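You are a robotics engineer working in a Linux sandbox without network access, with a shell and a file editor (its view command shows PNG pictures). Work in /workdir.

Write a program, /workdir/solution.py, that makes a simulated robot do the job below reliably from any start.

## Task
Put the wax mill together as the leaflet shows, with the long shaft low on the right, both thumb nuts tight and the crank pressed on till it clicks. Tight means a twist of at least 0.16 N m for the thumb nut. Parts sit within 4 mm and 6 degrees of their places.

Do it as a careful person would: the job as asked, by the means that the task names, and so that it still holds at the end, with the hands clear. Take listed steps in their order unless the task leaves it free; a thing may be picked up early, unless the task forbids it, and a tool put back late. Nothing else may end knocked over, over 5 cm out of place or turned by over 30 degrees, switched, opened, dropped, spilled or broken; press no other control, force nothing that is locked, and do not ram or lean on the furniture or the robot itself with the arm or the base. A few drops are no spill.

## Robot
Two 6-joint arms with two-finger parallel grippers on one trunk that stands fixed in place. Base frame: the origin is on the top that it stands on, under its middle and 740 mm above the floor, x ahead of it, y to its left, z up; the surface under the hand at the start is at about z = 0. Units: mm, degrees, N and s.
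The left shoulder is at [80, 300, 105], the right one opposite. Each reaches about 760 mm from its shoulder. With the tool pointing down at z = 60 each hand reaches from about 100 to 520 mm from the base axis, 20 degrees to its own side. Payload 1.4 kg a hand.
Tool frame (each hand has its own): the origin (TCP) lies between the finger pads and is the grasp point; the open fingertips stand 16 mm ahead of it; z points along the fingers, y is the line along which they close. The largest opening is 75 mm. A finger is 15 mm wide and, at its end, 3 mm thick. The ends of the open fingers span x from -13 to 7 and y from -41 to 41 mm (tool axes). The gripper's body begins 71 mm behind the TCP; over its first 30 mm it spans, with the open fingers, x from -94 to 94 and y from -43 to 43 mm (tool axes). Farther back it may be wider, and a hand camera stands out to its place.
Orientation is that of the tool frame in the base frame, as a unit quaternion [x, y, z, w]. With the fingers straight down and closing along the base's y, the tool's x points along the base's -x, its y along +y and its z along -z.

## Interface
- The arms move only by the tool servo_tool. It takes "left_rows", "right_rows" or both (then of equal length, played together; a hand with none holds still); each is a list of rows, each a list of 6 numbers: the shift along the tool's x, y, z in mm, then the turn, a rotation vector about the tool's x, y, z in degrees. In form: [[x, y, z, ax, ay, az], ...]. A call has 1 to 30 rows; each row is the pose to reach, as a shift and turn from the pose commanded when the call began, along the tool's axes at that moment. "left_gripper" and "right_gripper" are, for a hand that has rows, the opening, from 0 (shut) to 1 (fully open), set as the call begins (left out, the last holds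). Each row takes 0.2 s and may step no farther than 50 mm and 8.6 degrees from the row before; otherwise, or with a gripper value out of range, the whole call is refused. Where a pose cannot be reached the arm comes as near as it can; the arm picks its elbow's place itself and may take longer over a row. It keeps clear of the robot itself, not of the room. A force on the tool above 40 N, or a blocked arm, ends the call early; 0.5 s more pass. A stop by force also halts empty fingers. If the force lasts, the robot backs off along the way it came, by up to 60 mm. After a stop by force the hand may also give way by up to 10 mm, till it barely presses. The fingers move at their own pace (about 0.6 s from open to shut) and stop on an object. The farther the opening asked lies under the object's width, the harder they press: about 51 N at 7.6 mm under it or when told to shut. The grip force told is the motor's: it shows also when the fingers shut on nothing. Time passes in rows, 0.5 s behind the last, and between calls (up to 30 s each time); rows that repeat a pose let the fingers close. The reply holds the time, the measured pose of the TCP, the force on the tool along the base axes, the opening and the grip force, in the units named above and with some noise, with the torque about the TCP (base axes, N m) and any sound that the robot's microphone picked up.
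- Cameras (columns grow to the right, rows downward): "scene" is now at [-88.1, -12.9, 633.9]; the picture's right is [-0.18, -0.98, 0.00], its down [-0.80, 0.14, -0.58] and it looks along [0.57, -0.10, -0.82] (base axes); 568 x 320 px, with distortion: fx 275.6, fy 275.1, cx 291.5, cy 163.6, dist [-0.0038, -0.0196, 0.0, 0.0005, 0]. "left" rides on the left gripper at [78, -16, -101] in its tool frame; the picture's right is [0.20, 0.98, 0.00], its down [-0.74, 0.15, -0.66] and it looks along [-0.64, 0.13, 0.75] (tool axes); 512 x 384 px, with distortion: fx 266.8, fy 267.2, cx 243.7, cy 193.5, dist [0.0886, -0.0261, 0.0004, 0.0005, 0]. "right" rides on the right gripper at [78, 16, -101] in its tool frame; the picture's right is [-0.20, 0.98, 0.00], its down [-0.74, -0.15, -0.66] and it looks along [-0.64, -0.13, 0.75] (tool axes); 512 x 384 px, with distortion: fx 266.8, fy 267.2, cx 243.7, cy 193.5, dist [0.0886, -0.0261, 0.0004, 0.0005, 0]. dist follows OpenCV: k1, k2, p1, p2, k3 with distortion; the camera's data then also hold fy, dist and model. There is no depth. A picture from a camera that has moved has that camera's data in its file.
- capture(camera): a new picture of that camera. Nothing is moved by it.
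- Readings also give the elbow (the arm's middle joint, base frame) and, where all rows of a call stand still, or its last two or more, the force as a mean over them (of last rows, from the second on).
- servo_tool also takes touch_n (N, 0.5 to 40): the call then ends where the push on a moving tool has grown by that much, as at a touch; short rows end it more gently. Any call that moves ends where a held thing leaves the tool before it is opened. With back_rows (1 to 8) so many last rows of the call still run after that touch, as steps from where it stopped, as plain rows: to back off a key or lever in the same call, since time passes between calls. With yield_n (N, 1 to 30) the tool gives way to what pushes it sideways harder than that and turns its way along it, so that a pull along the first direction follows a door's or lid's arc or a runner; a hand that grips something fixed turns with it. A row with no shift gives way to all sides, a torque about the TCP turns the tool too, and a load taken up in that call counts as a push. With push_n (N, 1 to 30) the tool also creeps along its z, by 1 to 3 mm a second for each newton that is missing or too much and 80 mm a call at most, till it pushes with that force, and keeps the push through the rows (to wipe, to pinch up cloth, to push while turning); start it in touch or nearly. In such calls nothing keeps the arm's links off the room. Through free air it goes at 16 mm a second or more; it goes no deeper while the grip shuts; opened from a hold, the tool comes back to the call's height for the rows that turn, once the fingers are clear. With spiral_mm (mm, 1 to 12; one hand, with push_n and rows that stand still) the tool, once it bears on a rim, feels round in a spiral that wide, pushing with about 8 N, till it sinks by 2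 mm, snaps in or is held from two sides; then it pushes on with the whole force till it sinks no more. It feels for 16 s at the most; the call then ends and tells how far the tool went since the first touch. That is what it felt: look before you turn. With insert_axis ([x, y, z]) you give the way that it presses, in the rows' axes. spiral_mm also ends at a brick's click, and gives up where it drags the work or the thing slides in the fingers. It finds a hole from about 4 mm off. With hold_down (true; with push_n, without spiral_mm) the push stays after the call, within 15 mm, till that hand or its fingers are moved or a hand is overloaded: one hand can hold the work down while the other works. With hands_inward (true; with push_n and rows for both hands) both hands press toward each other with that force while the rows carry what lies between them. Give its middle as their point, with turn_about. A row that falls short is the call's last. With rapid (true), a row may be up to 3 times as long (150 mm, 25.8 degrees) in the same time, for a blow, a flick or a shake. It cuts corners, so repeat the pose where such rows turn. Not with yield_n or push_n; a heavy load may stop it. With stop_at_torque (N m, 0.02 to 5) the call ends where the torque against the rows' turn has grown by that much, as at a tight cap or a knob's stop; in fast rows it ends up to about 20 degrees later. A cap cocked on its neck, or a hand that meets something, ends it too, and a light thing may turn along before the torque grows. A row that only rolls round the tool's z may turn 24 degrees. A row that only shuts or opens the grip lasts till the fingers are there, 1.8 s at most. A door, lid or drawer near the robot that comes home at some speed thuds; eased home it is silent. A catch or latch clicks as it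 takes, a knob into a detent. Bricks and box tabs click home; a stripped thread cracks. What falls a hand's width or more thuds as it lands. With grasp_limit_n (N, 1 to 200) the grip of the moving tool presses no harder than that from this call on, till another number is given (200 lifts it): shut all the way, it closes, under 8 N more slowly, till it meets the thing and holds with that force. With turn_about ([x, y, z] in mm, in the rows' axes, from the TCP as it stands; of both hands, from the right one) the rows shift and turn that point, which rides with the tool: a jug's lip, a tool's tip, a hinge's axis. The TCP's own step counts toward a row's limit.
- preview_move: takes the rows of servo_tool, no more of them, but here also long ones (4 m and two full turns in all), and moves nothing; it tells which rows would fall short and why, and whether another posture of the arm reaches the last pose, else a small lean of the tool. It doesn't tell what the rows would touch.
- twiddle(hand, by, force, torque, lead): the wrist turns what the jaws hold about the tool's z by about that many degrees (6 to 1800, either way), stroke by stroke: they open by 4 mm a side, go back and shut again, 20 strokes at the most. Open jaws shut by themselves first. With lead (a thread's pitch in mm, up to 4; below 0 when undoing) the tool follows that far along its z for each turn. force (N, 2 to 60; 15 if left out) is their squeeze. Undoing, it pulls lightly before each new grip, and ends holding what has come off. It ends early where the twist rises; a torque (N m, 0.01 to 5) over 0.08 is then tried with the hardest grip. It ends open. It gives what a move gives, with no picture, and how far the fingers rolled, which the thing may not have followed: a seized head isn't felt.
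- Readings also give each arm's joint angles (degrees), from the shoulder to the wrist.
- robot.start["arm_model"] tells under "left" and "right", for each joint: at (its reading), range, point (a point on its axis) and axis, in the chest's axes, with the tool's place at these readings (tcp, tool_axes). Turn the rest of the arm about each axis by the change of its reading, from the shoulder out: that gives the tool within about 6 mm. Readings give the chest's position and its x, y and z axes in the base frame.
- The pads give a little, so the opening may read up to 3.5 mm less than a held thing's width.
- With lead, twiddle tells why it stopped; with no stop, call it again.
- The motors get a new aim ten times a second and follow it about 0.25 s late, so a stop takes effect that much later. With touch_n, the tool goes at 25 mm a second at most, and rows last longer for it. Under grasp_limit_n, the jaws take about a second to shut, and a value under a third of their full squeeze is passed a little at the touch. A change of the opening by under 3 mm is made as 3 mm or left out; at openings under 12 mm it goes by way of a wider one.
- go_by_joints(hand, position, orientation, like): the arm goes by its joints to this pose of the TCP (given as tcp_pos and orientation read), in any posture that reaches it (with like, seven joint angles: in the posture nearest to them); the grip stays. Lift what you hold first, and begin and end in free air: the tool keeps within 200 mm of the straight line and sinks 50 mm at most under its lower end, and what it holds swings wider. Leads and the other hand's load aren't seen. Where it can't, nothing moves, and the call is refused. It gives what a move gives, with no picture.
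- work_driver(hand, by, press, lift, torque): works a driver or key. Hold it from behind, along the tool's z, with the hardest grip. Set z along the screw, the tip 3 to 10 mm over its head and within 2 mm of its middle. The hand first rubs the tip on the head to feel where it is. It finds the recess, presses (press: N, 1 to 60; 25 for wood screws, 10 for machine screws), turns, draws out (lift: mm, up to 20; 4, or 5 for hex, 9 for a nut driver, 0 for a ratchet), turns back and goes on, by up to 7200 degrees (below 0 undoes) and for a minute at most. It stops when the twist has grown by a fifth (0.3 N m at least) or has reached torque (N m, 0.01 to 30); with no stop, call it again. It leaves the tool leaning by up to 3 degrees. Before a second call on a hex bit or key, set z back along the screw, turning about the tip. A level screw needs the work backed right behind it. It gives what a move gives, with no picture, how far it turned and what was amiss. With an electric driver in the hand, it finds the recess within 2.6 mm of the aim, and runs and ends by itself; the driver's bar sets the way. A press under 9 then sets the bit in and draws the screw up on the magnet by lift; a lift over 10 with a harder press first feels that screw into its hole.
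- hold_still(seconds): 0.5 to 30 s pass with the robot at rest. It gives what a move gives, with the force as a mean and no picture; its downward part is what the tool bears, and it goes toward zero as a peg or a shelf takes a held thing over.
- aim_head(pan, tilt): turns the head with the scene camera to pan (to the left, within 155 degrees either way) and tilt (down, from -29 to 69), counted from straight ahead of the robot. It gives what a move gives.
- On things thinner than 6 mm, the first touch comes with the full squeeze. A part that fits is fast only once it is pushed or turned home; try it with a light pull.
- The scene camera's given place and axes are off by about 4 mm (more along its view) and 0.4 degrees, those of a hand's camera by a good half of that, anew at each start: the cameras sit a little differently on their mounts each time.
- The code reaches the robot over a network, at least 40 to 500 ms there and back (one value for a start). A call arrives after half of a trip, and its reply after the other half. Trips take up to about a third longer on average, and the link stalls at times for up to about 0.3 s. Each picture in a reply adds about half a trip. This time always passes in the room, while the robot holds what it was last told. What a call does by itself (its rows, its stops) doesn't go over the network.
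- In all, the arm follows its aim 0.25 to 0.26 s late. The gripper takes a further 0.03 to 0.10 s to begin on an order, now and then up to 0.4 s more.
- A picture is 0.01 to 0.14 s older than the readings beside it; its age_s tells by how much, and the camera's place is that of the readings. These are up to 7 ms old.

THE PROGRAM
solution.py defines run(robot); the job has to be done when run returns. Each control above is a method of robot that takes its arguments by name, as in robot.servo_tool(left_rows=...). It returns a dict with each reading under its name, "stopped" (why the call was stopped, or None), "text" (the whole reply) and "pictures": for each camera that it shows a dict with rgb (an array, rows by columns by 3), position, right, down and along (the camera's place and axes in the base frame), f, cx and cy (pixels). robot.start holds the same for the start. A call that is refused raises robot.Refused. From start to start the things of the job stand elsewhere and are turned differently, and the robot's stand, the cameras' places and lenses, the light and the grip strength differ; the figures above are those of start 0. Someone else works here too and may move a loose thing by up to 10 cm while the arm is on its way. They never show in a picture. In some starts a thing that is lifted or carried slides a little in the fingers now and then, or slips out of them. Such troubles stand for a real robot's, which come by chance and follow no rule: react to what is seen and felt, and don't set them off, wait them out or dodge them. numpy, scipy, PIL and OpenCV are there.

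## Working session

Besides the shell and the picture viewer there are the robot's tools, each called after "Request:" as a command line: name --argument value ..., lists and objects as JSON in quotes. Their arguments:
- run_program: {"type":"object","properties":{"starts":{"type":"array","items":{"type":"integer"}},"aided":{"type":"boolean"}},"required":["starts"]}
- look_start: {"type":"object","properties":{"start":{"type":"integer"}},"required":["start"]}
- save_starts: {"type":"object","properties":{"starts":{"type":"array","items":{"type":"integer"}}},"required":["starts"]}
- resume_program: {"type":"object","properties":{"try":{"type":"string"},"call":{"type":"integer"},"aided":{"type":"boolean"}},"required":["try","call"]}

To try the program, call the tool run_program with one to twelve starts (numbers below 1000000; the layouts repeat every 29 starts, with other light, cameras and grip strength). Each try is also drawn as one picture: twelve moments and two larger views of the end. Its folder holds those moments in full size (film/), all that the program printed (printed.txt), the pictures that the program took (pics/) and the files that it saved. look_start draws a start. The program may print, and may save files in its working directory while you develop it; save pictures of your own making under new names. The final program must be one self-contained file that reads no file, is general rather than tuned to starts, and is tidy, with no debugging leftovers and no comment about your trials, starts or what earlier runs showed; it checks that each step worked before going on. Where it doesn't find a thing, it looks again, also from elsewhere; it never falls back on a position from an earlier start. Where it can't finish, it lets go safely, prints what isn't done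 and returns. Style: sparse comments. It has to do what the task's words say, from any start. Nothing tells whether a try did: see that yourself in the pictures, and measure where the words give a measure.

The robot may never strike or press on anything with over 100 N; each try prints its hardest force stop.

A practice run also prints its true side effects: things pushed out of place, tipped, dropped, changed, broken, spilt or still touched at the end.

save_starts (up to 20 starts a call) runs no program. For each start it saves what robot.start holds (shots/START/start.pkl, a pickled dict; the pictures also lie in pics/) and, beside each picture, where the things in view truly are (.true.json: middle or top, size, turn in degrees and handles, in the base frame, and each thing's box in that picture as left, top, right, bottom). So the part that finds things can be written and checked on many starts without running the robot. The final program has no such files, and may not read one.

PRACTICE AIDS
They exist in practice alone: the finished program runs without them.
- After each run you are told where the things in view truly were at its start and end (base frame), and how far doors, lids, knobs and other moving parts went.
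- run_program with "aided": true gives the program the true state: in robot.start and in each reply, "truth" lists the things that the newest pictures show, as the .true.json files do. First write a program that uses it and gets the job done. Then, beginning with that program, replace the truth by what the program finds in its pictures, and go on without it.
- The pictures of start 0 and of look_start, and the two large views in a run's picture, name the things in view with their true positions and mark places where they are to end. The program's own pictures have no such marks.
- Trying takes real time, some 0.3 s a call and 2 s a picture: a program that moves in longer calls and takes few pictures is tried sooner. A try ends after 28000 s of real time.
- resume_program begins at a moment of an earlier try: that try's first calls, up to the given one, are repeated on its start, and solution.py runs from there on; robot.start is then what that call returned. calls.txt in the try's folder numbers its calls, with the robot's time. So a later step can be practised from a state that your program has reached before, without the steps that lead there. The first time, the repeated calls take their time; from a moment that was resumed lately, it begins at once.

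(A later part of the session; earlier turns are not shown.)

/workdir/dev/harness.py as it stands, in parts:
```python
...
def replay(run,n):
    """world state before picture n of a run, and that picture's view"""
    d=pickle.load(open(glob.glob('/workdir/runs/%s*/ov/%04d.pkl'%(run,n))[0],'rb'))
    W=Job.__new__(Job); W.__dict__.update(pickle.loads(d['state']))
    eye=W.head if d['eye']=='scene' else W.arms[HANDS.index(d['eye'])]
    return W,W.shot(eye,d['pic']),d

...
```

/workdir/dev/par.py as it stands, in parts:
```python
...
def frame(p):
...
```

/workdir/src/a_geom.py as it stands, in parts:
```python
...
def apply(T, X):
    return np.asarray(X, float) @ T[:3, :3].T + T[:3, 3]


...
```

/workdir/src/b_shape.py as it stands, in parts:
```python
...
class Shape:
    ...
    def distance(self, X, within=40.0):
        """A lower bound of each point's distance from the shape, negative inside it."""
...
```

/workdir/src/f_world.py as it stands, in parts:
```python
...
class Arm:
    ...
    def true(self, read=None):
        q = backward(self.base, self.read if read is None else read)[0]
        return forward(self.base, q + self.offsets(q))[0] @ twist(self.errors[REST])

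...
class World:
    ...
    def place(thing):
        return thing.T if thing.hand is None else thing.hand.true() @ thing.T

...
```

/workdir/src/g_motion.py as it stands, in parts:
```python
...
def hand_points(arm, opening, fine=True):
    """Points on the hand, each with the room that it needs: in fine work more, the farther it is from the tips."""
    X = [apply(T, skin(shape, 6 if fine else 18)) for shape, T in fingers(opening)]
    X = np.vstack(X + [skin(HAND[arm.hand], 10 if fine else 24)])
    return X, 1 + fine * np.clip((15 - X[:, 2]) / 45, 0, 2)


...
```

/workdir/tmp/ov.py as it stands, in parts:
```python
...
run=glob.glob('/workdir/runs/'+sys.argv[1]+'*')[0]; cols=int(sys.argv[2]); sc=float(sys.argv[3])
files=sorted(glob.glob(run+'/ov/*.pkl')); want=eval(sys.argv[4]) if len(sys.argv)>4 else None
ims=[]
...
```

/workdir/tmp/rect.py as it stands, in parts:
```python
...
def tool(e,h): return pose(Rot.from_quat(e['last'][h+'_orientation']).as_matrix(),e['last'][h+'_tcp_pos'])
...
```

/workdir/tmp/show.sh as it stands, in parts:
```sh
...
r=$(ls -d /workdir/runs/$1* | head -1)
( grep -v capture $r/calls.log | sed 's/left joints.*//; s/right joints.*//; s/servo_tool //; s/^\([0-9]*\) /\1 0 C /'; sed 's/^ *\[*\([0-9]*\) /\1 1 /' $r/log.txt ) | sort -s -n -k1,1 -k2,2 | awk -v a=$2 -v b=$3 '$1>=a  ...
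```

Request:
run_program --starts '[0,1,2,3,4,5,7,8,9,12,17,19]' --aided true

```text
start 0: the program ran to its end; ended at 2201 s after 997 calls; force stops 2, the hardest at 44 N; side effects: none; picture: runs/019_start0/film.png
truly, at the start (base frame, mm): copper trough middle [485.0, 151.0, 23.0], turned 81.0 degrees; long shaft roller middle [268.0, 225.0, 30.0], turned 90.0 degrees; short shaft roller middle [358.0, 240.0, 30.0], turned -90.0 degrees; bearing block middle [258.0, -195.0, 15.0], turned -16.0 degrees; bearing block middle [189.0, 30.0, 15.0], turned 56.0 degrees; bridge plate middle [447.0, -315.0, 14.0], turned 89.0 degrees; feed board middle [451.0, -98.0, 6.0], turned -106.0 degrees; thumb nut middle [344.0, -466.0, 9.0], turned -66.0 degrees; mill crank middle [311.0, -293.0, 13.0], turned -27.0 degrees; leaflet middle [634.0, -271.0, 133.0], turned -95.0 degrees
truly, at the end (base frame, mm): copper trough middle [347.0, -51.0, 35.0], turned 90.0 degrees; long shaft roller middle [348.0, -64.0, 90.0], turned 180.0 degrees; short shaft roller middle [348.0, -50.0, 134.0], turned 0.0 degrees; feed board middle [281.0, -50.0, 108.0], turned -90.0 degrees; mill crank middle [372.0, -180.0, 74.0], turned 0.0 degrees; leaflet middle [634.0, -271.0, 133.0], turned -95.0 degrees
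[26 84s] no watcher for trough
  ! 210 heard: thud stopped in row 15 (right hand): the held thing left the tool; the commanded pose is now the measur
[210 402s] TROUBLE the bridge slipped out of the fingers ['travel', 'run_free', 'play', 'call']
[217 417s] TROUBLE the bridge is not where it was ['fetch', 'pick', 'stays', 'confirm']
[224 434s] TROUBLE the bridge is not where it was ['fetch', 'pick', 'stays', 'confirm']
[251 499s] TROUBLE the bridge is not where it was ['fetch', 'pick', 'stays', 'confirm']
[267 539s] TROUBLE the bridge is not where it was ['fetch', 'pick', 'stays', 'confirm']
[283 578s] TROUBLE the bridge is not where it was ['fetch', 'pick', 'stays', 'confirm']
[299 619s] TROUBLE the bridge is not where it was ['fetch', 'pick', 'stays', 'confirm']
[326 684s] TROUBLE the bridge is not where it was ['fetch', 'pick', 'stays', 'confirm']
[390 810s] TROUBLE the nut has slid in the fingers ['bring', 'bring', 'align']
[497 1083s] stroke h180.3 firm 0.33 angle 9 M -0.18 g41 True
[500 1088s] stroke h180.3 firm 0.33 angle 8 M -0.26 g42 True
[603 1338s] stroke h180.1 firm 0.33 angle 13 M -0.18 g41 True
[606 1344s] stroke h180.1 firm 0.33 angle 13 M -0.21 g40 True
[610 1352s] TROUBLE no free way for the right arm ['go', 'travel', 'route', 'route']
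  ! 714 stopped in row 2 (right hand): the force on the tool passed its limit at 44 N (the readings are from after the
[717 1561s] TROUBLE the crank did not click ['press_on']
  ! 789 stopped in row 2 (right hand): the force on the tool passed its limit at 41 N (the readings are from after the
[792 1696s] TROUBLE the crank did not click ['press_on']
  ! 864 heard: snap
[870 1833s] wound 118 -> 118
[876 1842s] TROUBLE the crank does not sit in its place ['check_seat']
[933 2008s] TROUBLE the crank was not found ['choose']
[962 2092s] TROUBLE the crank was not found ['choose']
[993 2186s] TROUBLE the crank was not found ['choose']
Traceback (most recent call last):
  File "/workdir/src/i_find.py", line 146, in scan_by_head
    self.call("aim_head", pan=pan, tilt=tilt)
    ~~~~~~~~~^^^^^^^^^^^^^^^^^^^^^^^^^^^^^^^^
  File "/workdir/src/g_motion.py", line 70, in call
    reply = getattr(self.robot, control)(**arguments)
  File "/workdir/dev/harness.py", line 18, in f
    if s.t>s.limit: raise TimeoutError
                    ^^^^^^^^^^^^^^^^^^
TimeoutError
[997 2200s] end

start 1: the program ran to its end; ended at 185 s after 97 calls; force stops 1, the hardest at 42 N; side effects: wm trough is still touched; picture: runs/019_start1/film.png
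truly, at the start (base frame, mm): copper trough middle [534.0, 35.0, 23.0], turned -168.0 degrees; long shaft roller middle [268.0, 275.0, 30.0], turned 90.0 degrees; short shaft roller middle [358.0, 290.0, 30.0], turned -90.0 degrees; bearing block middle [174.0, -251.0, 15.0], turned -24.0 degrees; bearing block middle [365.0, -481.0, 15.0], turned -16.0 degrees; bridge plate middle [461.0, -222.0, 14.0], turned 113.0 degrees; feed board middle [188.0, -113.0, 6.0], turned -22.0 degrees; thumb nut middle [384.0, -364.0, 9.0], turned -39.0 degrees; mill crank middle [318.0, -258.0, 13.0], turned 17.0 degrees; leaflet middle [644.0, -262.0, 133.0], turned -91.0 degrees
truly, at the end (base frame, mm): copper trough middle [361.0, 1.0, 66.0], turned 83.0 degrees; long shaft roller middle [268.0, 275.0, 30.0], turned 90.0 degrees; short shaft roller middle [358.0, 290.0, 30.0], turned -90.0 degrees; bearing block middle [174.0, -251.0, 15.0], turned -24.0 degrees; bridge plate middle [461.0, -222.0, 14.0], turned 113.0 degrees; feed board middle [188.0, -113.0, 6.0], turned -22.0 degrees; thumb nut middle [249.0, -467.0, 9.0], turned -143.0 degrees; mill crank middle [318.0, -258.0, 13.0], turned 17.0 degrees; leaflet middle [644.0, -262.0, 133.0], turned -91.0 degrees
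[84 150s] TROUBLE the trough could not be lined up ['set_in', 'insert', 'align']
  ! 85 stopped in row 7 (left hand): the force on the tool passed its limit at 42 N (the readings are from after the 
[97 184s] TROUBLE no free way for the right arm ['go', 'travel', 'route', 'route']
[97 184s] TROUBLE no free way for the right arm ['go', 'travel', 'route', 'route']
[97 184s] TROUBLE no free way for the right arm ['go', 'travel', 'route', 'route']
[97 184s] TROUBLE no free way for the right arm ['go', 'travel', 'route', 'route']
[97 184s] TROUBLE no free way for the right arm ['go', 'travel', 'route', 'route']
[97 184s] TROUBLE no free way for the right arm ['go', 'travel', 'route', 'route']
[97 184s] TROUBLE no free way for the right arm ['go', 'travel', 'route', 'route']
[97 184s] TROUBLE no free way for the right arm ['go', 'travel', 'route', 'route']
[97 184s] TROUBLE no free way for the right arm ['go', 'travel', 'route', 'route']
[97 184s] GAVE UP ('trough', 1)
[97 184s] TROUBLE no free way for the right arm ['go', 'travel', 'route', 'route']
[97 184s] TROUBLE no free way for the right arm ['go', 'travel', 'route', 'route']
[97 184s] TROUBLE no free way for the right arm ['go', 'travel', 'route', 'route']
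[97 184s] TROUBLE no free way for the right arm ['go', 'travel', 'route', 'route']
[97 184s] TROUBLE no free way for the right arm ['go', 'travel', 'route', 'route']
[97 184s] TROUBLE no free way for the right arm ['go', 'travel', 'route', 'route']
[97 184s] TROUBLE no free way for the right arm ['go', 'travel', 'route', 'route']
[97 184s] TROUBLE no free way for the right arm ['go', 'travel', 'route', 'route']
[97 184s] TROUBLE no free way for the right arm ['go', 'travel', 'route', 'route']
[97 184s] TROUBLE no free way for the right arm ['go', 'travel', 'route', 'route']
[97 184s] end

start 2: the program ran to its end; ended at 1569 s after 806 calls; force stops 2, the hardest at 42 N; side effects: none; picture: runs/019_start2/film.png
truly, at the start (base frame, mm): copper trough middle [484.0, 143.0, 23.0], turned 6.0 degrees; long shaft roller middle [268.0, 325.0, 30.0], turned 90.0 degrees; short shaft roller middle [358.0, 340.0, 30.0], turned -90.0 degrees; bearing block middle [163.0, -45.0, 15.0], turned 34.0 degrees; bridge plate middle [440.0, -223.0, 14.0], turned 84.0 degrees; feed board middle [207.0, 85.0, 6.0], turned -114.0 degrees; thumb nut middle [159.0, -271.0, 9.0], turned 71.0 degrees; mill crank middle [276.0, -176.0, 13.0], turned 24.0 degrees; leaflet middle [631.0, -143.0, 133.0], turned -89.0 degrees
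truly, at the end (base frame, mm): copper trough middle [347.0, 49.0, 35.0], turned -90.0 degrees; long shaft roller middle [348.0, 36.0, 90.0], turned 180.0 degrees; short shaft roller middle [348.0, 51.0, 134.0], turned 0.0 degrees; bearing block middle [348.0, -21.0, 157.0], turned 90.0 degrees; bridge plate middle [347.0, 51.0, 186.0], turned 90.0 degrees; feed board middle [280.0, 50.0, 108.0], turned -90.0 degrees; thumb nut middle [372.0, 121.0, 189.0], turned 148.0 degrees; thumb nut middle [324.0, -21.0, 189.0], turned -114.0 degrees; mill crank middle [348.0, -81.0, 61.0], turned 0.0 degrees
[400 796s] stroke h180.3 firm 0.33 angle 98 M -0.22 g40 True
[405 805s] stroke h180.0 firm 0.33 angle 8 M -0.27 g40 True
[422 842s] TROUBLE the nut has slid in the fingers ['bring', 'bring', 'align']
[527 1099s] stroke h180.1 firm 0.33 angle 11 M -0.18 g40 True
[530 1103s] stroke h180.0 firm 0.33 angle 11 M -0.21 g40 True
  ! 628 the right tool went since the first touch: [-1.2, 9.7, 1.2] stopped in row 1 (right hand): it sank and bears a
  ! 646 stopped in row 3 (right hand): the force on the tool passed its limit at 42 N (the readings are from after the
[649 1292s] TROUBLE the crank did not click ['press_on']
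  ! 721 stopped in row 3 (right hand): the force on the tool passed its limit at 41 N (the readings are from after the
[724 1428s] TROUBLE the crank did not click ['press_on']
  ! 787 heard: snap
[801 1559s] wound 77 -> 1
[806 1569s] end

start 3: the program ran to its end; ended at 2201 s after 1061 calls; force stops 5, the hardest at 49 N; side effects: wm crank is still touched; picture: runs/019_start3/film.png
truly, at the start (base frame, mm): copper trough middle [492.0, 251.0, 23.0], turned 75.0 degrees; long shaft roller middle [268.0, 225.0, 30.0], turned 90.0 degrees; short shaft roller middle [358.0, 240.0, 30.0], turned -90.0 degrees; bearing block middle [381.0, -185.0, 15.0], turned 69.0 degrees; bearing block middle [328.0, -411.0, 15.0], turned -141.0 degrees; bridge plate middle [170.0, -144.0, 14.0], turned 88.0 degrees; feed board middle [527.0, -36.0, 6.0], turned -149.0 degrees; thumb nut middle [160.0, -480.0, 9.0], turned -176.0 degrees; mill crank middle [374.0, -288.0, 13.0], turned 39.0 degrees; leaflet middle [624.0, -404.0, 133.0], turned -97.0 degrees
truly, at the end (base frame, mm): copper trough middle [347.0, -48.0, 35.0], turned 90.0 degrees; long shaft roller middle [348.0, -64.0, 90.0], turned 180.0 degrees; short shaft roller middle [348.0, -50.0, 134.0], turned 180.0 degrees; bearing block middle [348.0, -121.0, 157.0], turned -90.0 degrees; bridge plate middle [348.0, -49.0, 186.0], turned 90.0 degrees; feed board middle [280.0, -49.0, 108.0], turned -90.0 degrees; thumb nut middle [324.0, -121.0, 189.0], turned -70.0 degrees; mill crank middle [375.0, -199.0, 90.0], turned -1.0 degrees; leaflet middle [624.0, -404.0, 133.0], turned -97.0 degrees
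  ! 27 stopped in row 30 (left hand): the held thing left the tool; the commanded pose is now the measured one
[27 79s] TROUBLE the trough slipped out of the fingers ['travel', 'run_free', 'play', 'call']
[78 368s] TROUBLE the trough did not stay put ['fetch', 'pick']
[82 403s] TROUBLE the trough is not where it was ['fetch', 'pick', 'stays', 'confirm']
[95 451s] no watcher for trough
[132 516s] TROUBLE the long has slid in the fingers ['bring', 'bring', 'align']
[477 1164s] stroke h180.6 firm 0.33 angle 90 M -0.20 g51 True
[482 1172s] stroke h180.3 firm 0.33 angle 12 M -0.26 g50 True
[499 1205s] TROUBLE the nut has slid in the fingers ['bring', 'bring', 'align']
[599 1443s] stroke h180.4 firm 0.33 angle 92 M -0.21 g49 True
[604 1451s] stroke h180.1 firm 0.33 angle 3 M -0.32 g50 True
  ! 717 stopped in row 2 (right hand): the force on the tool passed its limit at 42 N (the readings are from after the
[720 1663s] TROUBLE the crank did not click ['press_on']
  ! 795 stopped in row 3 (right hand): the force on the tool passed its limit at 49 N (the readings are from after the
[798 1784s] TROUBLE the crank did not click ['press_on']
  ! 888 stopped in row 3 (right hand): the force on the tool passed its limit at 44 N (the readings are from after the
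[891 1921s] TROUBLE the crank did not click ['press_on']
  ! 966 stopped in row 2 (right hand): the force on the tool passed its limit at 44 N (the readings are from after the
[969 2039s] TROUBLE the crank did not click ['press_on']
  ! 1035 stopped in row 3 (right hand): the force on the tool passed its limit at 43 N (the readings are from after the
[1038 2154s] TROUBLE the crank did not click ['press_on']
Traceback (most recent call last):
  File "/workdir/src/j_hands.py", line 40, in look_at_mill
    views = [self.look(eye) for eye in (arm, self.other(arm)) if eye is arm or eye.watching]
             ~~~~~~~~~^^^^^
  File "/workdir/src/g_motion.py", line 85, in look
    return self.shot(eye, self.robot.capture(camera=eye.hand)["pictures"][eye.hand])
                          ~~~~~~~~~~~~~~~~~~^^^^^^^^^^^^^^^^^
  File "/workdir/dev/harness.py", line 18, in f
    if s.t>s.limit: raise TimeoutError
                    ^^^^^^^^^^^^^^^^^^
TimeoutError
[1061 2201s] end

start 4: the program ran to its end; ended at 1667 s after 902 calls; force stops 4, the hardest at 47 N; side effects: none; picture: runs/019_start4/film.png
truly, at the start (base frame, mm): copper trough middle [508.0, 247.0, 23.0], turned -29.0 degrees; long shaft roller middle [268.0, 225.0, 30.0], turned 90.0 degrees; short shaft roller middle [358.0, 240.0, 30.0], turned -90.0 degrees; bearing block middle [375.0, -251.0, 15.0], turned -15.0 degrees; bearing block middle [203.0, -109.0, 15.0], turned 14.0 degrees; bridge plate middle [366.0, -523.0, 14.0], turned -139.0 degrees; feed board middle [522.0, -37.0, 6.0], turned 85.0 degrees; thumb nut middle [140.0, -292.0, 9.0], turned -115.0 degrees; mill crank middle [308.0, -350.0, 13.0], turned 3.0 degrees; leaflet middle [593.0, -388.0, 133.0],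 turned -94.0 degrees
truly, at the end (base frame, mm): copper trough middle [347.0, -51.0, 35.0], turned -90.0 degrees; long shaft roller middle [348.0, -64.0, 90.0], turned 180.0 degrees; short shaft roller middle [348.0, -51.0, 134.0], turned 0.0 degrees; bearing block middle [348.0, -121.0, 157.0], turned -90.0 degrees; bearing block middle [348.0, 21.0, 157.0], turned 90.0 degrees; bridge plate middle [349.0, -49.0, 186.0], turned -90.0 degrees; feed board middle [281.0, -50.0, 108.0], turned 90.0 degrees; thumb nut middle [372.0, 21.0, 189.0], turned -66.0 degrees; thumb nut middle [324.0, -121.0, 189.0], turned -59.0 degrees; mill crank middle [349.0, -181.0, 61.0], turned 0.0 degrees; leaflet middle [593.0, -388.0, 133.0], turned -94.0 degrees
  ! 280 the right forearm leant on something, up to 33 N stopped in row 7 (right hand): the arm was blocked (forearm o
[380 727s] stroke h180.4 firm 0.33 angle 94 M -0.21 g44 True
[385 735s] stroke h180.1 firm 0.33 angle 2 M -0.21 g45 True
[493 984s] stroke h180.0 firm 0.33 angle 15 M -0.17 g38 True
[496 989s] stroke h180.0 firm 0.33 angle 14 M -0.24 g40 True
  ! 585 stopped in row 3 (right hand): the force on the tool passed its limit at 47 N (the readings are from after the
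[588 1125s] TROUBLE the crank did not click ['press_on']
  ! 651 stopped in row 3 (right hand): the force on the tool passed its limit at 42 N (the readings are from after the
[654 1229s] TROUBLE the crank did not click ['press_on']
  ! 726 stopped in row 2 (right hand): the force on the tool passed its limit at 42 N (the readings are from after the
[729 1364s] TROUBLE the crank did not click ['press_on']
  ! 802 stopped in row 2 (right hand): the force on the tool passed its limit at 41 N (the readings are from after the
[805 1502s] TROUBLE the crank did not click ['press_on']
  ! 883 heard: snap
[897 1656s] wound 149 -> 3
[902 1667s] end

start 5: the program ran to its end; ended at 2206 s after 872 calls; force stops 2, the hardest at 43 N; side effects: none; picture: runs/019_start5/film.png
truly, at the start (base frame, mm): copper trough middle [508.0, 269.0, 23.0], turned 20.0 degrees; long shaft roller middle [268.0, 325.0, 30.0], turned 90.0 degrees; short shaft roller middle [358.0, 340.0, 30.0], turned -90.0 degrees; bearing block middle [179.0, -143.0, 15.0], turned -147.0 degrees; bearing block middle [352.0, -87.0, 15.0], turned -50.0 degrees; bridge plate middle [453.0, -223.0, 14.0], turned -91.0 degrees; feed board middle [473.0, 104.0, 6.0], turned -110.0 degrees; thumb nut middle [180.0, -276.0, 9.0], turned -103.0 degrees; thumb nut middle [246.0, -364.0, 9.0], turned 162.0 degrees; mill crank middle [357.0, -265.0, 13.0], turned -3.0 degrees; leaflet middle [652.0, -191.0, 133.0], turned -89.0 degrees
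truly, at the end (base frame, mm): copper trough middle [347.0, 53.0, 35.0], turned -90.0 degrees; long shaft roller middle [348.0, 36.0, 90.0], turned 180.0 degrees; feed board middle [280.0, 50.0, 108.0], turned 90.0 degrees; mill crank middle [462.0, -125.0, 13.0], turned -107.0 degrees
[36 104s] TROUBLE the trough is no longer held as it was ['bring', 'align', 'inspect', 'inspect']
[54 169s] no watcher for trough
[401 954s] stroke h180.4 firm 0.33 angle 98 M -0.28 g40 True
[406 964s] stroke h180.1 firm 0.33 angle 10 M -0.23 g41 True
[504 1225s] stroke h180.4 firm 0.33 angle 78 M -0.23 g45 True
[509 1234s] stroke h180.1 firm 0.33 angle 5 M -0.20 g44 True
  ! 522 stopped in row 24 (left hand): the held thing left the tool; the commanded pose is now the measured one
[522 1265s] TROUBLE the board slipped out of the fingers ['travel', 'run_free', 'play', 'call']
  ! 625 stopped in row 3 (right hand): the force on the tool passed its limit at 43 N (the readings are from after the
[628 1485s] TROUBLE the crank did not click ['press_on']
  ! 697 stopped in row 3 (right hand): the force on the tool passed its limit at 40 N (the readings are from after the
[700 1636s] TROUBLE the crank did not click ['press_on']
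  ! 717 stopped in row 6 (right hand): the held thing left the tool; the commanded pose is now the measured one
[717 1674s] TROUBLE the crank slipped out of the fingers ['travel', 'run_free', 'play', 'call']
[775 1884s] TROUBLE the crank was not found ['choose']
[804 1982s] TROUBLE the crank was not found ['choose']
[831 2069s] TROUBLE the crank was not found ['choose']
[860 2171s] TROUBLE the crank was not found ['choose']
Traceback (most recent call last):
  File "/workdir/src/i_find.py", line 186, in look_from
    return self.look(place[0])
           ~~~~~~~~~^^^^^^^^^^
  File "/workdir/src/g_motion.py", line 85, in look
    return self.shot(eye, self.robot.capture(camera=eye.hand)["pictures"][eye.hand])
                          ~~~~~~~~~~~~~~~~~~^^^^^^^^^^^^^^^^^
  File "/workdir/dev/harness.py", line 18, in f
    if s.t>s.limit: raise TimeoutError
                    ^^^^^^^^^^^^^^^^^^
TimeoutError
[872 2206s] end

start 7: the program ran to its end; ended at 2201 s after 1043 calls; force stops 5, the hardest at 45 N; side effects: wm crank is still touched; wm bridge is still touched; picture: runs/019_start7/film.png
truly, at the start (base frame, mm): copper trough middle [471.0, 348.0, 23.0], turned -3.0 degrees; long shaft roller middle [268.0, 325.0, 30.0], turned 90.0 degrees; short shaft roller middle [358.0, 340.0, 30.0], turned -90.0 degrees; bearing block middle [459.0, -8.0, 15.0], turned 73.0 degrees; bearing block middle [384.0, -283.0, 15.0], turned 91.0 degrees; bridge plate middle [490.0, -188.0, 14.0], turned -84.0 degrees; feed board middle [554.0, 130.0, 6.0], turned -21.0 degrees; thumb nut middle [299.0, -267.0, 9.0], turned -166.0 degrees; mill crank middle [259.0, -162.0, 13.0], turned 23.0 degrees; leaflet middle [658.0, -254.0, 133.0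], turned -89.0 degrees
truly, at the end (base frame, mm): copper trough middle [348.0, 52.0, 35.0], turned -90.0 degrees; long shaft roller middle [348.0, 36.0, 90.0], turned 180.0 degrees; short shaft roller middle [348.0, 51.0, 134.0], turned 180.0 degrees; bearing block middle [348.0, -21.0, 157.0], turned 90.0 degrees; bridge plate middle [347.0, 51.0, 186.0], turned -90.0 degrees; feed board middle [281.0, 50.0, 108.0], turned -90.0 degrees; thumb nut middle [324.0, -21.0, 189.0], turned -107.0 degrees; mill crank middle [376.0, -81.0, 84.0], turned 0.0 degrees; leaflet middle [658.0, -254.0, 133.0], turned -89.0 degrees
[44 110s] TROUBLE the trough is no longer held as it was ['bring', 'align', 'inspect', 'inspect']
  ! 270 stopped in row 8 (right hand): the held thing left the tool; the commanded pose is now the measured one
[270 588s] TROUBLE the bridge slipped out of the fingers ['travel', 'run_free', 'play', 'call']
[417 940s] stroke h180.2 firm 0.33 angle 15 M -0.27 g40 True
[420 946s] stroke h180.1 firm 0.33 angle 15 M -0.28 g40 True
[525 1208s] stroke h180.3 firm 0.33 angle 93 M -0.29 g41 True
[530 1218s] stroke h180.0 firm 0.33 angle 3 M -0.20 g40 True
[584 1315s] TROUBLE the board does not sit in its place ['check_seat']
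  ! 680 stopped in row 3 (right hand): the force on the tool passed its limit at 45 N (the readings are from after the
[683 1518s] TROUBLE the crank did not click ['press_on']
  ! 746 stopped in row 3 (right hand): the force on the tool passed its limit at 43 N (the readings are from after the
[749 1652s] TROUBLE the crank did not click ['press_on']
  ! 818 stopped in row 3 (right hand): the force on the tool passed its limit at 42 N (the readings are from after the
[821 1787s] TROUBLE the crank did not click ['press_on']
  ! 896 stopped in row 3 (right hand): the force on the tool passed its limit at 40 N (the readings are from after the
[899 1932s] TROUBLE the crank did not click ['press_on']
  ! 968 stopped in row 2 (right hand): the force on the tool passed its limit at 41 N (the readings are from after the
[971 2058s] TROUBLE the crank did not click ['press_on']
Traceback (most recent call last):
  File "/workdir/src/j_hands.py", line 40, in look_at_mill
    views = [self.look(eye) for eye in (arm, self.other(arm)) if eye is arm or eye.watching]
             ~~~~~~~~~^^^^^
  File "/workdir/src/g_motion.py", line 85, in look
    return self.shot(eye, self.robot.capture(camera=eye.hand)["pictures"][eye.hand])
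                          ~~~~~~~~~~~~~~~~~~^^^^^^^^^^^^^^^^^
  File "/workdir/dev/harness.py", line 18, in f
    if s.t>s.limit: raise TimeoutError
                    ^^^^^^^^^^^^^^^^^^
TimeoutError
[1043 2201s] end

start 8: the program ran to its end; ended at 1874 s after 810 calls; force stops 0; side effects: none; picture: runs/019_start8/film.png
truly, at the start (base frame, mm): copper trough middle [644.0, 99.0, 23.0], turned -145.0 degrees; long shaft roller middle [268.0, 325.0, 30.0], turned 90.0 degrees; short shaft roller middle [358.0, 340.0, 30.0], turned -90.0 degrees; bearing block middle [195.0, 124.0, 15.0], turned 34.0 degrees; bearing block middle [135.0, 28.0, 15.0], turned 158.0 degrees; bridge plate middle [431.0, -399.0, 14.0], turned -137.0 degrees; feed board middle [466.0, -78.0, 6.0], turned -102.0 degrees; thumb nut middle [285.0, -335.0, 9.0], turned 60.0 degrees; thumb nut middle [156.0, -445.0, 9.0], turned 23.0 degrees; mill crank middle [377.0, -245.0, 13.0], turned -20.0 degrees; leaflet middle [662.0, -235.0, 133.0], turned -88.0 degrees
truly, at the end (base frame, mm): copper trough middle [348.0, 50.0, 35.0], turned -90.0 degrees; long shaft roller middle [348.0, 36.0, 90.0], turned 180.0 degrees; short shaft roller middle [348.0, 49.0, 134.0], turned -180.0 degrees; bridge plate middle [348.0, 49.0, 186.0], turned -90.0 degrees; feed board middle [466.0, -78.0, 6.0], turned -102.0 degrees; mill crank middle [377.0, -245.0, 13.0], turned -20.0 degrees
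[45 108s] missing ['nut']
[111 260s] TROUBLE the long has slid in the fingers ['bring', 'bring', 'align']
[211 440s] TROUBLE the short does not sit in its place ['check_seat']
[223 460s] TROUBLE the short has slid in the fingers ['bring', 'bring', 'align']
[501 1011s] stroke h180.3 firm 0.33 angle 87 M -0.21 g39 True
[506 1019s] stroke h180.0 firm 0.33 angle 2 M -0.19 g44 True
[535 1093s] TROUBLE the nut was not found ['choose']
[559 1153s] TROUBLE the nut was not found ['choose']
[585 1216s] TROUBLE the nut was not found ['choose']
[635 1329s] TROUBLE the nut was not found ['choose']
[655 1394s] TROUBLE the nut is not where it was ['fetch', 'pick', 'stays', 'confirm']
[678 1457s] TROUBLE the nut was not found ['choose']
[703 1536s] TROUBLE the nut was not found ['choose']
[755 1678s] TROUBLE the nut was not found ['choose']
[784 1788s] TROUBLE the nut was not found ['choose']
[809 1867s] TROUBLE the nut was not found ['choose']
[809 1867s] GAVE UP ('nut', -1)
[810 1874s] end

start 9: the program ran to its end; ended at 2081 s after 1099 calls; force stops 3, the hardest at 48 N; side effects: none; picture: runs/019_start9/film.png
truly, at the start (base frame, mm): copper trough middle [510.0, 120.0, 23.0], turned -29.0 degrees; long shaft roller middle [268.0, 225.0, 30.0], turned 90.0 degrees; short shaft roller middle [358.0, 240.0, 30.0], turned -90.0 degrees; bearing block middle [134.0, -179.0, 15.0], turned 162.0 degrees; bearing block middle [416.0, -220.0, 15.0], turned 72.0 degrees; bridge plate middle [418.0, -538.0, 14.0], turned -141.0 degrees; feed board middle [536.0, -27.0, 6.0], turned -15.0 degrees; thumb nut middle [357.0, -408.0, 9.0], turned -84.0 degrees; thumb nut middle [156.0, -447.0, 9.0], turned 12.0 degrees; mill crank middle [366.0, -316.0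, 13.0], turned -9.0 degrees; leaflet middle [666.0, -338.0, 133.0], turned -92.0 degrees
truly, at the end (base frame, mm): copper trough middle [347.0, -49.0, 35.0], turned -90.0 degrees; long shaft roller middle [348.0, -64.0, 90.0], turned 180.0 degrees; short shaft roller middle [348.0, -49.0, 134.0], turned 180.0 degrees; bridge plate middle [347.0, -49.0, 185.0], turned -90.0 degrees; feed board middle [280.0, -50.0, 108.0], turned -90.0 degrees; thumb nut middle [372.0, 21.0, 189.0], turned -32.0 degrees; thumb nut middle [324.0, -121.0, 189.0], turned 121.0 degrees; mill crank middle [320.0, -180.0, 81.0], turned 180.0 degrees
[28 76s] no watcher for trough
[78 142s] TROUBLE the trough could not be lined up ['set_in', 'insert', 'align']
[429 775s] stroke h180.5 firm 0.33 angle 89 M -0.13 g44 True
[434 782s] stroke h180.2 firm 0.33 angle 2 M -0.20 g44 True
[452 816s] TROUBLE the nut has slid in the fingers ['bring', 'bring', 'align']
[549 1042s] stroke h180.2 firm 0.33 angle 85 M -0.19 g43 True
[554 1050s] stroke h179.9 firm 0.33 angle 14 M -0.16 g40 True
  ! 659 stopped in row 3 (right hand): the force on the tool passed its limit at 40 N (the readings are from after the
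[662 1208s] TROUBLE the crank did not click ['press_on']
  ! 737 stopped in row 3 (right hand): the force on the tool passed its limit at 41 N (the readings are from after the
[740 1333s] TROUBLE the crank did not click ['press_on']
  ! 811 stopped in row 3 (right hand): the force on the tool passed its limit at 48 N (the readings are from after the
[814 1452s] TROUBLE the crank did not click ['press_on']
  ! 817 stopped in row 7 (right hand): the held thing left the tool; the commanded pose is now the measured one
[817 1462s] TROUBLE the crank slipped out of the fingers ['travel', 'run_free', 'play', 'call']
  ! 911 heard: snap
[917 1635s] wound -72 -> -72
[923 1642s] TROUBLE the crank does not sit in its place ['check_seat']
[952 1711s] TROUBLE the crank was not found ['choose']
[981 1784s] TROUBLE the crank was not found ['choose']
[1040 1932s] TROUBLE the crank was not found ['choose']
[1069 2004s] TROUBLE the crank was not found ['choose']
[1098 2076s] TROUBLE the crank was not found ['choose']
[1098 2076s] GAVE UP ('crank', 1)
[1099 2081s] end

start 12: the program ran to its end; ended at 1234 s after 584 calls; force stops 0; side effects: wm nut0 is still touched; picture: runs/019_start12/film.png
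truly, at the start (base frame, mm): copper trough middle [486.0, 362.0, 23.0], turned 62.0 degrees; long shaft roller middle [218.0, 375.0, 30.0], turned 90.0 degrees; short shaft roller middle [308.0, 390.0, 30.0], turned -90.0 degrees; bearing block middle [185.0, -167.0, 15.0], turned -84.0 degrees; bearing block middle [286.0, -62.0, 15.0], turned 178.0 degrees; bridge plate middle [355.0, -341.0, 14.0], turned 8.0 degrees; feed board middle [471.0, 167.0, 6.0], turned -59.0 degrees; thumb nut middle [-17.0, -154.0, 9.0], turned -135.0 degrees; thumb nut middle [215.0, -330.0, 9.0], turned -28.0 degrees; mill crank middle [160.0, -84.0, 13.0], turned -5.0 degrees; leaflet middle [579.0, -185.0, 133.0], turned -92.0 degrees
truly, at the end (base frame, mm): copper trough middle [299.0, 103.0, 35.0], turned -90.0 degrees; long shaft roller middle [298.0, 86.0, 90.0], turned 0.0 degrees; short shaft roller middle [298.0, 100.0, 134.0], turned 180.0 degrees; bearing block middle [298.0, 29.0, 157.0], turned -90.0 degrees; bearing block middle [298.0, 171.0, 157.0], turned -90.0 degrees; bridge plate middle [298.0, 101.0, 186.0], turned 90.0 degrees; feed board middle [471.0, 167.0, 6.0], turned -59.0 degrees; thumb nut middle [260.0, 27.0, 223.0], turned 26.0 degrees; thumb nut middle [322.0, 171.0, 189.0], turned 57.0 degrees; mill crank middle [160.0, -84.0, 13.0], turned -5.0 degrees; leaflet middle [579.0, -185.0, 133.0], turned -92.0 degrees
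  ! 303 the right tool went since the first touch: [2.4, -0.5, -15.8] stopped in row 1 (right hand): it sank and bears
[313 589s] TROUBLE the nut is not where it was ['fetch', 'pick', 'stays', 'confirm']
[427 869s] stroke h180.0 firm 0.33 angle 97 M -0.23 g38 True
[432 879s] stroke h179.7 firm 0.33 angle 9 M -0.22 g39 True
[454 922s] TROUBLE the nut is not where it was ['fetch', 'pick', 'stays', 'confirm']
[471 962s] TROUBLE the nut is not where it was ['fetch', 'pick', 'stays', 'confirm']
[487 1002s] TROUBLE the nut is not where it was ['fetch', 'pick', 'stays', 'confirm']
[525 1090s] TROUBLE the nut is not where it was ['fetch', 'pick', 'stays', 'confirm']
[541 1132s] TROUBLE the nut is not where it was ['fetch', 'pick', 'stays', 'confirm']
[557 1170s] TROUBLE the nut is not where it was ['fetch', 'pick', 'stays', 'confirm']
[584 1233s] TROUBLE the nut has slid in the fingers ['bring', 'bring', 'align']
[584 1233s] TROUBLE no grasp was found for the nut ['plan', 'plan']
[584 1233s] TROUBLE no grasp was found for the nut ['plan', 'plan']
[584 1233s] TROUBLE no grasp was found for the nut ['plan', 'plan']
[584 1233s] GAVE UP ('nut', -1)
[584 1233s] TROUBLE no grasp was found for the nut ['plan', 'plan']
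[584 1233s] TROUBLE no grasp was found for the nut ['plan', 'plan']
[584 1233s] TROUBLE no grasp was found for the nut ['plan', 'plan']
[584 1233s] TROUBLE no grasp was found for the nut ['plan', 'plan']
[584 1233s] TROUBLE no grasp was found for the nut ['plan', 'plan']
[584 1233s] TROUBLE no grasp was found for the nut ['plan', 'plan']
[584 1233s] TROUBLE no grasp was found for the nut ['plan', 'plan']
[584 1233s] TROUBLE no grasp was found for the nut ['plan', 'plan']
[584 1233s] TROUBLE no grasp was found for the nut ['plan', 'plan']
[584 1233s] TROUBLE no grasp was found for the nut ['plan', 'plan']
[584 1233s] end

start 17: the program ran to its end; ended at 621 s after 199 calls; force stops 0; side effects: none; picture: runs/019_start17/film.png
truly, at the start (base frame, mm): copper trough middle [448.0, -26.0, 23.0], turned -164.0 degrees; long shaft roller middle [218.0, 175.0, 30.0], turned 90.0 degrees; short shaft roller middle [308.0, 190.0, 30.0], turned -90.0 degrees; bearing block middle [89.0, -117.0, 15.0], turned 91.0 degrees; bearing block middle [60.0, -566.0, 15.0], turned -36.0 degrees; bridge plate middle [419.0, -396.0, 14.0], turned -90.0 degrees; feed board middle [426.0, -207.0, 6.0], turned -89.0 degrees; thumb nut middle [47.0, -492.0, 9.0], turned -87.0 degrees; mill crank middle [272.0, -328.0, 13.0], turned -37.0 degrees; leaflet middle [603.0, -329.0, 133.0], turned -85.0 degrees
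truly, at the end (base frame, mm): copper trough middle [297.0, -103.0, 35.0], turned -90.0 degrees; bearing block middle [89.0, -117.0, 15.0], turned 91.0 degrees; bridge plate middle [419.0, -396.0, 14.0], turned -90.0 degrees; feed board middle [426.0, -207.0, 6.0], turned -89.0 degrees; thumb nut middle [282.0, -429.0, 9.0], turned 59.0 degrees; mill crank middle [272.0, -328.0, 13.0], turned -37.0 degrees; leaflet middle [603.0, -329.0, 133.0], turned -85.0 degrees
[65 184s] missing ['crank']
[101 258s] TROUBLE the trough does not sit in its place ['check_seat']
[101 258s] TROUBLE no grasp was found for the trough ['fetch', 'pick', 'plan', 'plan']
[101 258s] TROUBLE no grasp was found for the trough ['fetch', 'pick', 'plan', 'plan']
[153 452s] TROUBLE no grasp was found for the trough ['fetch', 'pick', 'plan', 'plan']
[153 452s] TROUBLE no grasp was found for the trough ['fetch', 'pick', 'plan', 'plan']
[153 452s] TROUBLE no grasp was found for the trough ['fetch', 'pick', 'plan', 'plan']
[153 452s] TROUBLE no grasp was found for the trough ['fetch', 'pick', 'plan', 'plan']
[198 585s] TROUBLE no grasp was found for the trough ['fetch', 'pick', 'plan', 'plan']
[198 585s] TROUBLE no grasp was found for the trough ['fetch', 'pick', 'plan', 'plan']
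[198 585s] TROUBLE no grasp was found for the trough ['fetch', 'pick', 'plan', 'plan']
[198 585s] GAVE UP ('trough', 1)
[199 620s] end

start 19: the program ran to its end; ended at 1970 s after 789 calls; force stops 1, the hardest at 41 N; side effects: none; picture: runs/019_start19/film.png
truly, at the start (base frame, mm): copper trough middle [517.0, 244.0, 23.0], turned -104.0 degrees; long shaft roller middle [268.0, 275.0, 30.0], turned 90.0 degrees; short shaft roller middle [358.0, 290.0, 30.0], turned -90.0 degrees; bearing block middle [281.0, -294.0, 15.0], turned -108.0 degrees; bearing block middle [225.0, -16.0, 15.0], turned -145.0 degrees; bridge plate middle [469.0, -276.0, 14.0], turned 94.0 degrees; feed board middle [566.0, 65.0, 6.0], turned -97.0 degrees; thumb nut middle [358.0, -324.0, 9.0], turned 62.0 degrees; thumb nut middle [385.0, -522.0, 9.0], turned -175.0 degrees; mill crank middle [273.0, -171.0, 13.0], turned -21.0 degrees; leaflet middle [662.0, -299.0, 133.0], turned -90.0 degrees
truly, at the end (base frame, mm): copper trough middle [347.0, 2.0, 35.0], turned 90.0 degrees; long shaft roller middle [348.0, -15.0, 90.0], turned 180.0 degrees; short shaft roller middle [348.0, -1.0, 134.0], turned 180.0 degrees; bridge plate middle [348.0, -1.0, 186.0], turned 90.0 degrees; feed board middle [566.0, 65.0, 6.0], turned -97.0 degrees; thumb nut middle [372.0, 71.0, 189.0], turned 72.0 degrees; thumb nut middle [158.0, 58.0, 15.0], turned -30.0 degrees; mill crank middle [273.0, -171.0, 13.0], turned -21.0 degrees
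[55 138s] missing ['nut']
  ! 148 stopped in row 3 (left hand): the force on the tool passed its limit at 41 N (the readings are from after the 
[513 949s] stroke h179.9 firm 0.33 angle 14 M -0.26 g38 True
[516 953s] stroke h179.9 firm 0.33 angle 14 M -0.27 g38 True
[556 1048s] TROUBLE the nut is not where it was ['fetch', 'pick', 'stays', 'confirm']
[586 1144s] TROUBLE the nut was not found ['choose']
[613 1227s] TROUBLE the nut was not found ['choose']
[652 1384s] TROUBLE the nut is not where it was ['fetch', 'pick', 'stays', 'confirm']
[678 1519s] TROUBLE the nut is not where it was ['fetch', 'pick', 'stays', 'confirm']
[704 1631s] TROUBLE the nut was not found ['choose']
[732 1773s] TROUBLE the nut was not found ['choose']
[749 1826s] TROUBLE the nut is not where it was ['fetch', 'pick', 'stays', 'confirm']
[777 1918s] TROUBLE the nut was not found ['choose']
[787 1960s] TROUBLE the nut is not where it was ['fetch', 'pick', 'stays', 'confirm']
[787 1960s] GAVE UP ('nut', -1)
[789 1970s] end
```

```bash
cd /workdir; cat > tmp/t2.py <<'E'
from harness import *
import re
for run in sorted(glob.glob('runs/019_start*')):
  name=run[5:]
  have=sorted(int(p[-8:-4]) for p in glob.glob(run+'/ov/*.pkl'))
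  for l in open(run+'/calls.log'):
    if ('passed its limit' in l or 'snap' in l) and 'right_rows' in l and int(l.split()[0])>500:
      stop=int(l.split()[0]); n=max(k for k in have if k<stop)
      W,v,d=replay(name,n); arm=W.arms[1]; tool=arm.true(); F=inv(W.frame.T)
      X,room=hand_points(arm,arm.opening); P=apply(tool,X); best=[]
      for t in W.things:
        if t.hand: continue
        dd=t.shape.distance(apply(inv(t.T),P)); k=dd.argmin(); best.append((dd[k],t.kind,X[k]))
      best.sort(key=lambda b:b[0]); C=F@W.place(arm.load)
      f,M=arm.force,arm.torque*1000; r=W.place(arm.load)[:3,3]-tool[:3,3]
      print(name[9:],stop,'SNAP' if 'snap' in l else 'stop','F',f,'M@socket',(M-np.cross(r,f))/1000,'y %.1f'%C[1,3],'z',tool[:3,2].round(1).tolist(),'%.1f %s'%best[0][:2],best[0][2].round())
E
./py tmp/t2.py
```

```text
0 714 stop F [-10.2 -34.8   9. ] M@socket [ 3.8 -1.1  1.8] y -94.1 z [0.8, 0.3, -0.6] -0.2 bridge [-74.  16. -51.]
0 789 stop F [  1.2 -35.   10.9] M@socket [ 3.8  0.1 -0.3] y -95.5 z [0.2, 0.3, -0.9] 0.9 bridge [-86.  33. -52.]
0 864 SNAP F [ -1.1 -17.7   6.8] M@socket [ 0.1  0.1 -0.1] y -93.5 z [0.5, 0.5, -0.7] 1.4 nut [-96.  22. -56.]
2 646 stop F [-12.3 -25.6  11.7] M@socket [ 2.8 -0.3  1. ] y -93.9 z [0.8, 0.3, -0.6] -1.1 nut [-80. -16. -51.]
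2 721 stop F [  1.2 -29.5  15.2] M@socket [ 2.5 -0.2 -0. ] y -94.2 z [0.2, 0.4, -0.9] 0.6 bridge [-87.  37. -53.]
2 787 SNAP F [  2.  -16.7   8. ] M@socket [-0.1  0.1 -0.1] y -92.3 z [-0.1, 0.6, -0.8] 11.7 bridge [-93.  37. -53.]
3 717 stop F [ -9.5 -29.7  11.1] M@socket [ 2.9 -0.6  1.4] y -94.3 z [0.7, 0.3, -0.6] 0.6 nut [-80. -16. -51.]
3 795 stop F [ -3.6 -27.4   9.7] M@socket [2.2 0.1 1.1] y -93.7 z [0.8, 0.3, -0.6] 0.6 nut [-74. -16. -51.]
3 888 stop F [  2.  -36.3  11.9] M@socket [2.9 1.2 1.6] y -94.1 z [0.8, 0.3, -0.6] 1.0 nut [-69. -16. -51.]
3 966 stop F [  2.8 -34.3  15. ] M@socket [ 3.5  0.4 -0.3] y -94.5 z [0.2, 0.4, -0.9] 0.3 bridge [-80.  36. -51.]
3 1035 stop F [ -0.5 -27.    9.5] M@socket [1.7 0.5 0.7] y -93.4 z [0.5, 0.5, -0.7] -1.3 nut [-96.  22. -56.]
4 585 stop F [-20.9 -27.6   4.7] M@socket [ 3.2 -2.   1.5] y -96.6 z [0.8, 0.3, -0.5] 3.0 nut [-80. -22. -51.]
4 651 stop F [ -3.9 -30.   13.4] M@socket [ 3.  -0.4 -0.3] y -96.2 z [0.2, 0.4, -0.9] 2.8 bridge [-81.  36. -51.]
4 726 stop F [  1.6 -33.9  13.6] M@socket [3.  0.3 0.2] y -95.4 z [0.2, 0.4, -0.9] 1.7 bridge [-81.  36. -51.]
4 802 stop F [ -5.6 -32.   11.4] M@socket [ 2.6 -0.2  1.3] y -96.1 z [0.6, 0.4, -0.7] -1.5 nut [-96.  16. -56.]
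4 883 SNAP F [ -4.  -19.5   3.3] M@socket [ 0.1  0.1 -0.1] y -93.2 z [0.8, 0.5, -0.4] 12.7 nut [-93. -23. -53.]
5 625 stop F [-14.2 -32.2   7.4] M@socket [ 3.4 -1.6  1.5] y -95.3 z [0.7, 0.3, -0.6] -2.1 nut [-80. -16. -51.]
5 697 stop F [-11.6 -32.7   6.6] M@socket [ 3.4 -0.8  1.4] y -95.5 z [0.8, 0.3, -0.6] -1.0 nut [-80. -16. -51.]
7 680 stop F [-17.2 -26.9   4.7] M@socket [ 2.8 -1.9  1.2] y -95.8 z [0.8, 0.3, -0.5] 0.7 nut [-80. -22. -51.]
7 746 stop F [-17.3 -25.8   4.7] M@socket [ 2.7 -1.7  1.3] y -94.9 z [0.8, 0.3, -0.5] 0.1 nut [-80. -22. -51.]
7 818 stop F [-12.  -29.5   9.7] M@socket [ 2.7 -0.6  1. ] y -94.5 z [0.7, 0.3, -0.6] 0.6 bridge [-74.  16. -51.]
7 896 stop F [ -8.3 -30.    7.9] M@socket [ 2.9 -0.5  1.2] y -93.5 z [0.7, 0.3, -0.6] -0.8 nut [-80. -16. -51.]
7 968 stop F [  1.8 -35.3  14.5] M@socket [ 3.4  0.1 -0.3] y -94.8 z [0.2, 0.4, -0.9] -0.1 bridge [-81.  36. -51.]
9 659 stop F [-12.4 -29.3   3.7] M@socket [ 2.6 -1.7  1.3] y -95.1 z [0.7, 0.3, -0.6] 0.9 nut [-74. -16. -51.]
9 737 stop F [  2.7 -32.2  13.4] M@socket [2.7 0.1 0.3] y -94.3 z [0.2, 0.4, -0.9] 1.0 bridge [-86.  33. -52.]
9 811 stop F [ -0.6 -33.9  10. ] M@socket [2.5 0.3 1. ] y -93.3 z [0.5, 0.5, -0.7] -1.2 nut [-96.  22. -56.]
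9 911 SNAP F [ -0.9 -12.9  -4.1] M@socket [ 0.4 -0.2  0.2] y -95.0 z [0.3, 0.2, -0.9] 5.7 frame [-69. -36. -48.]
```

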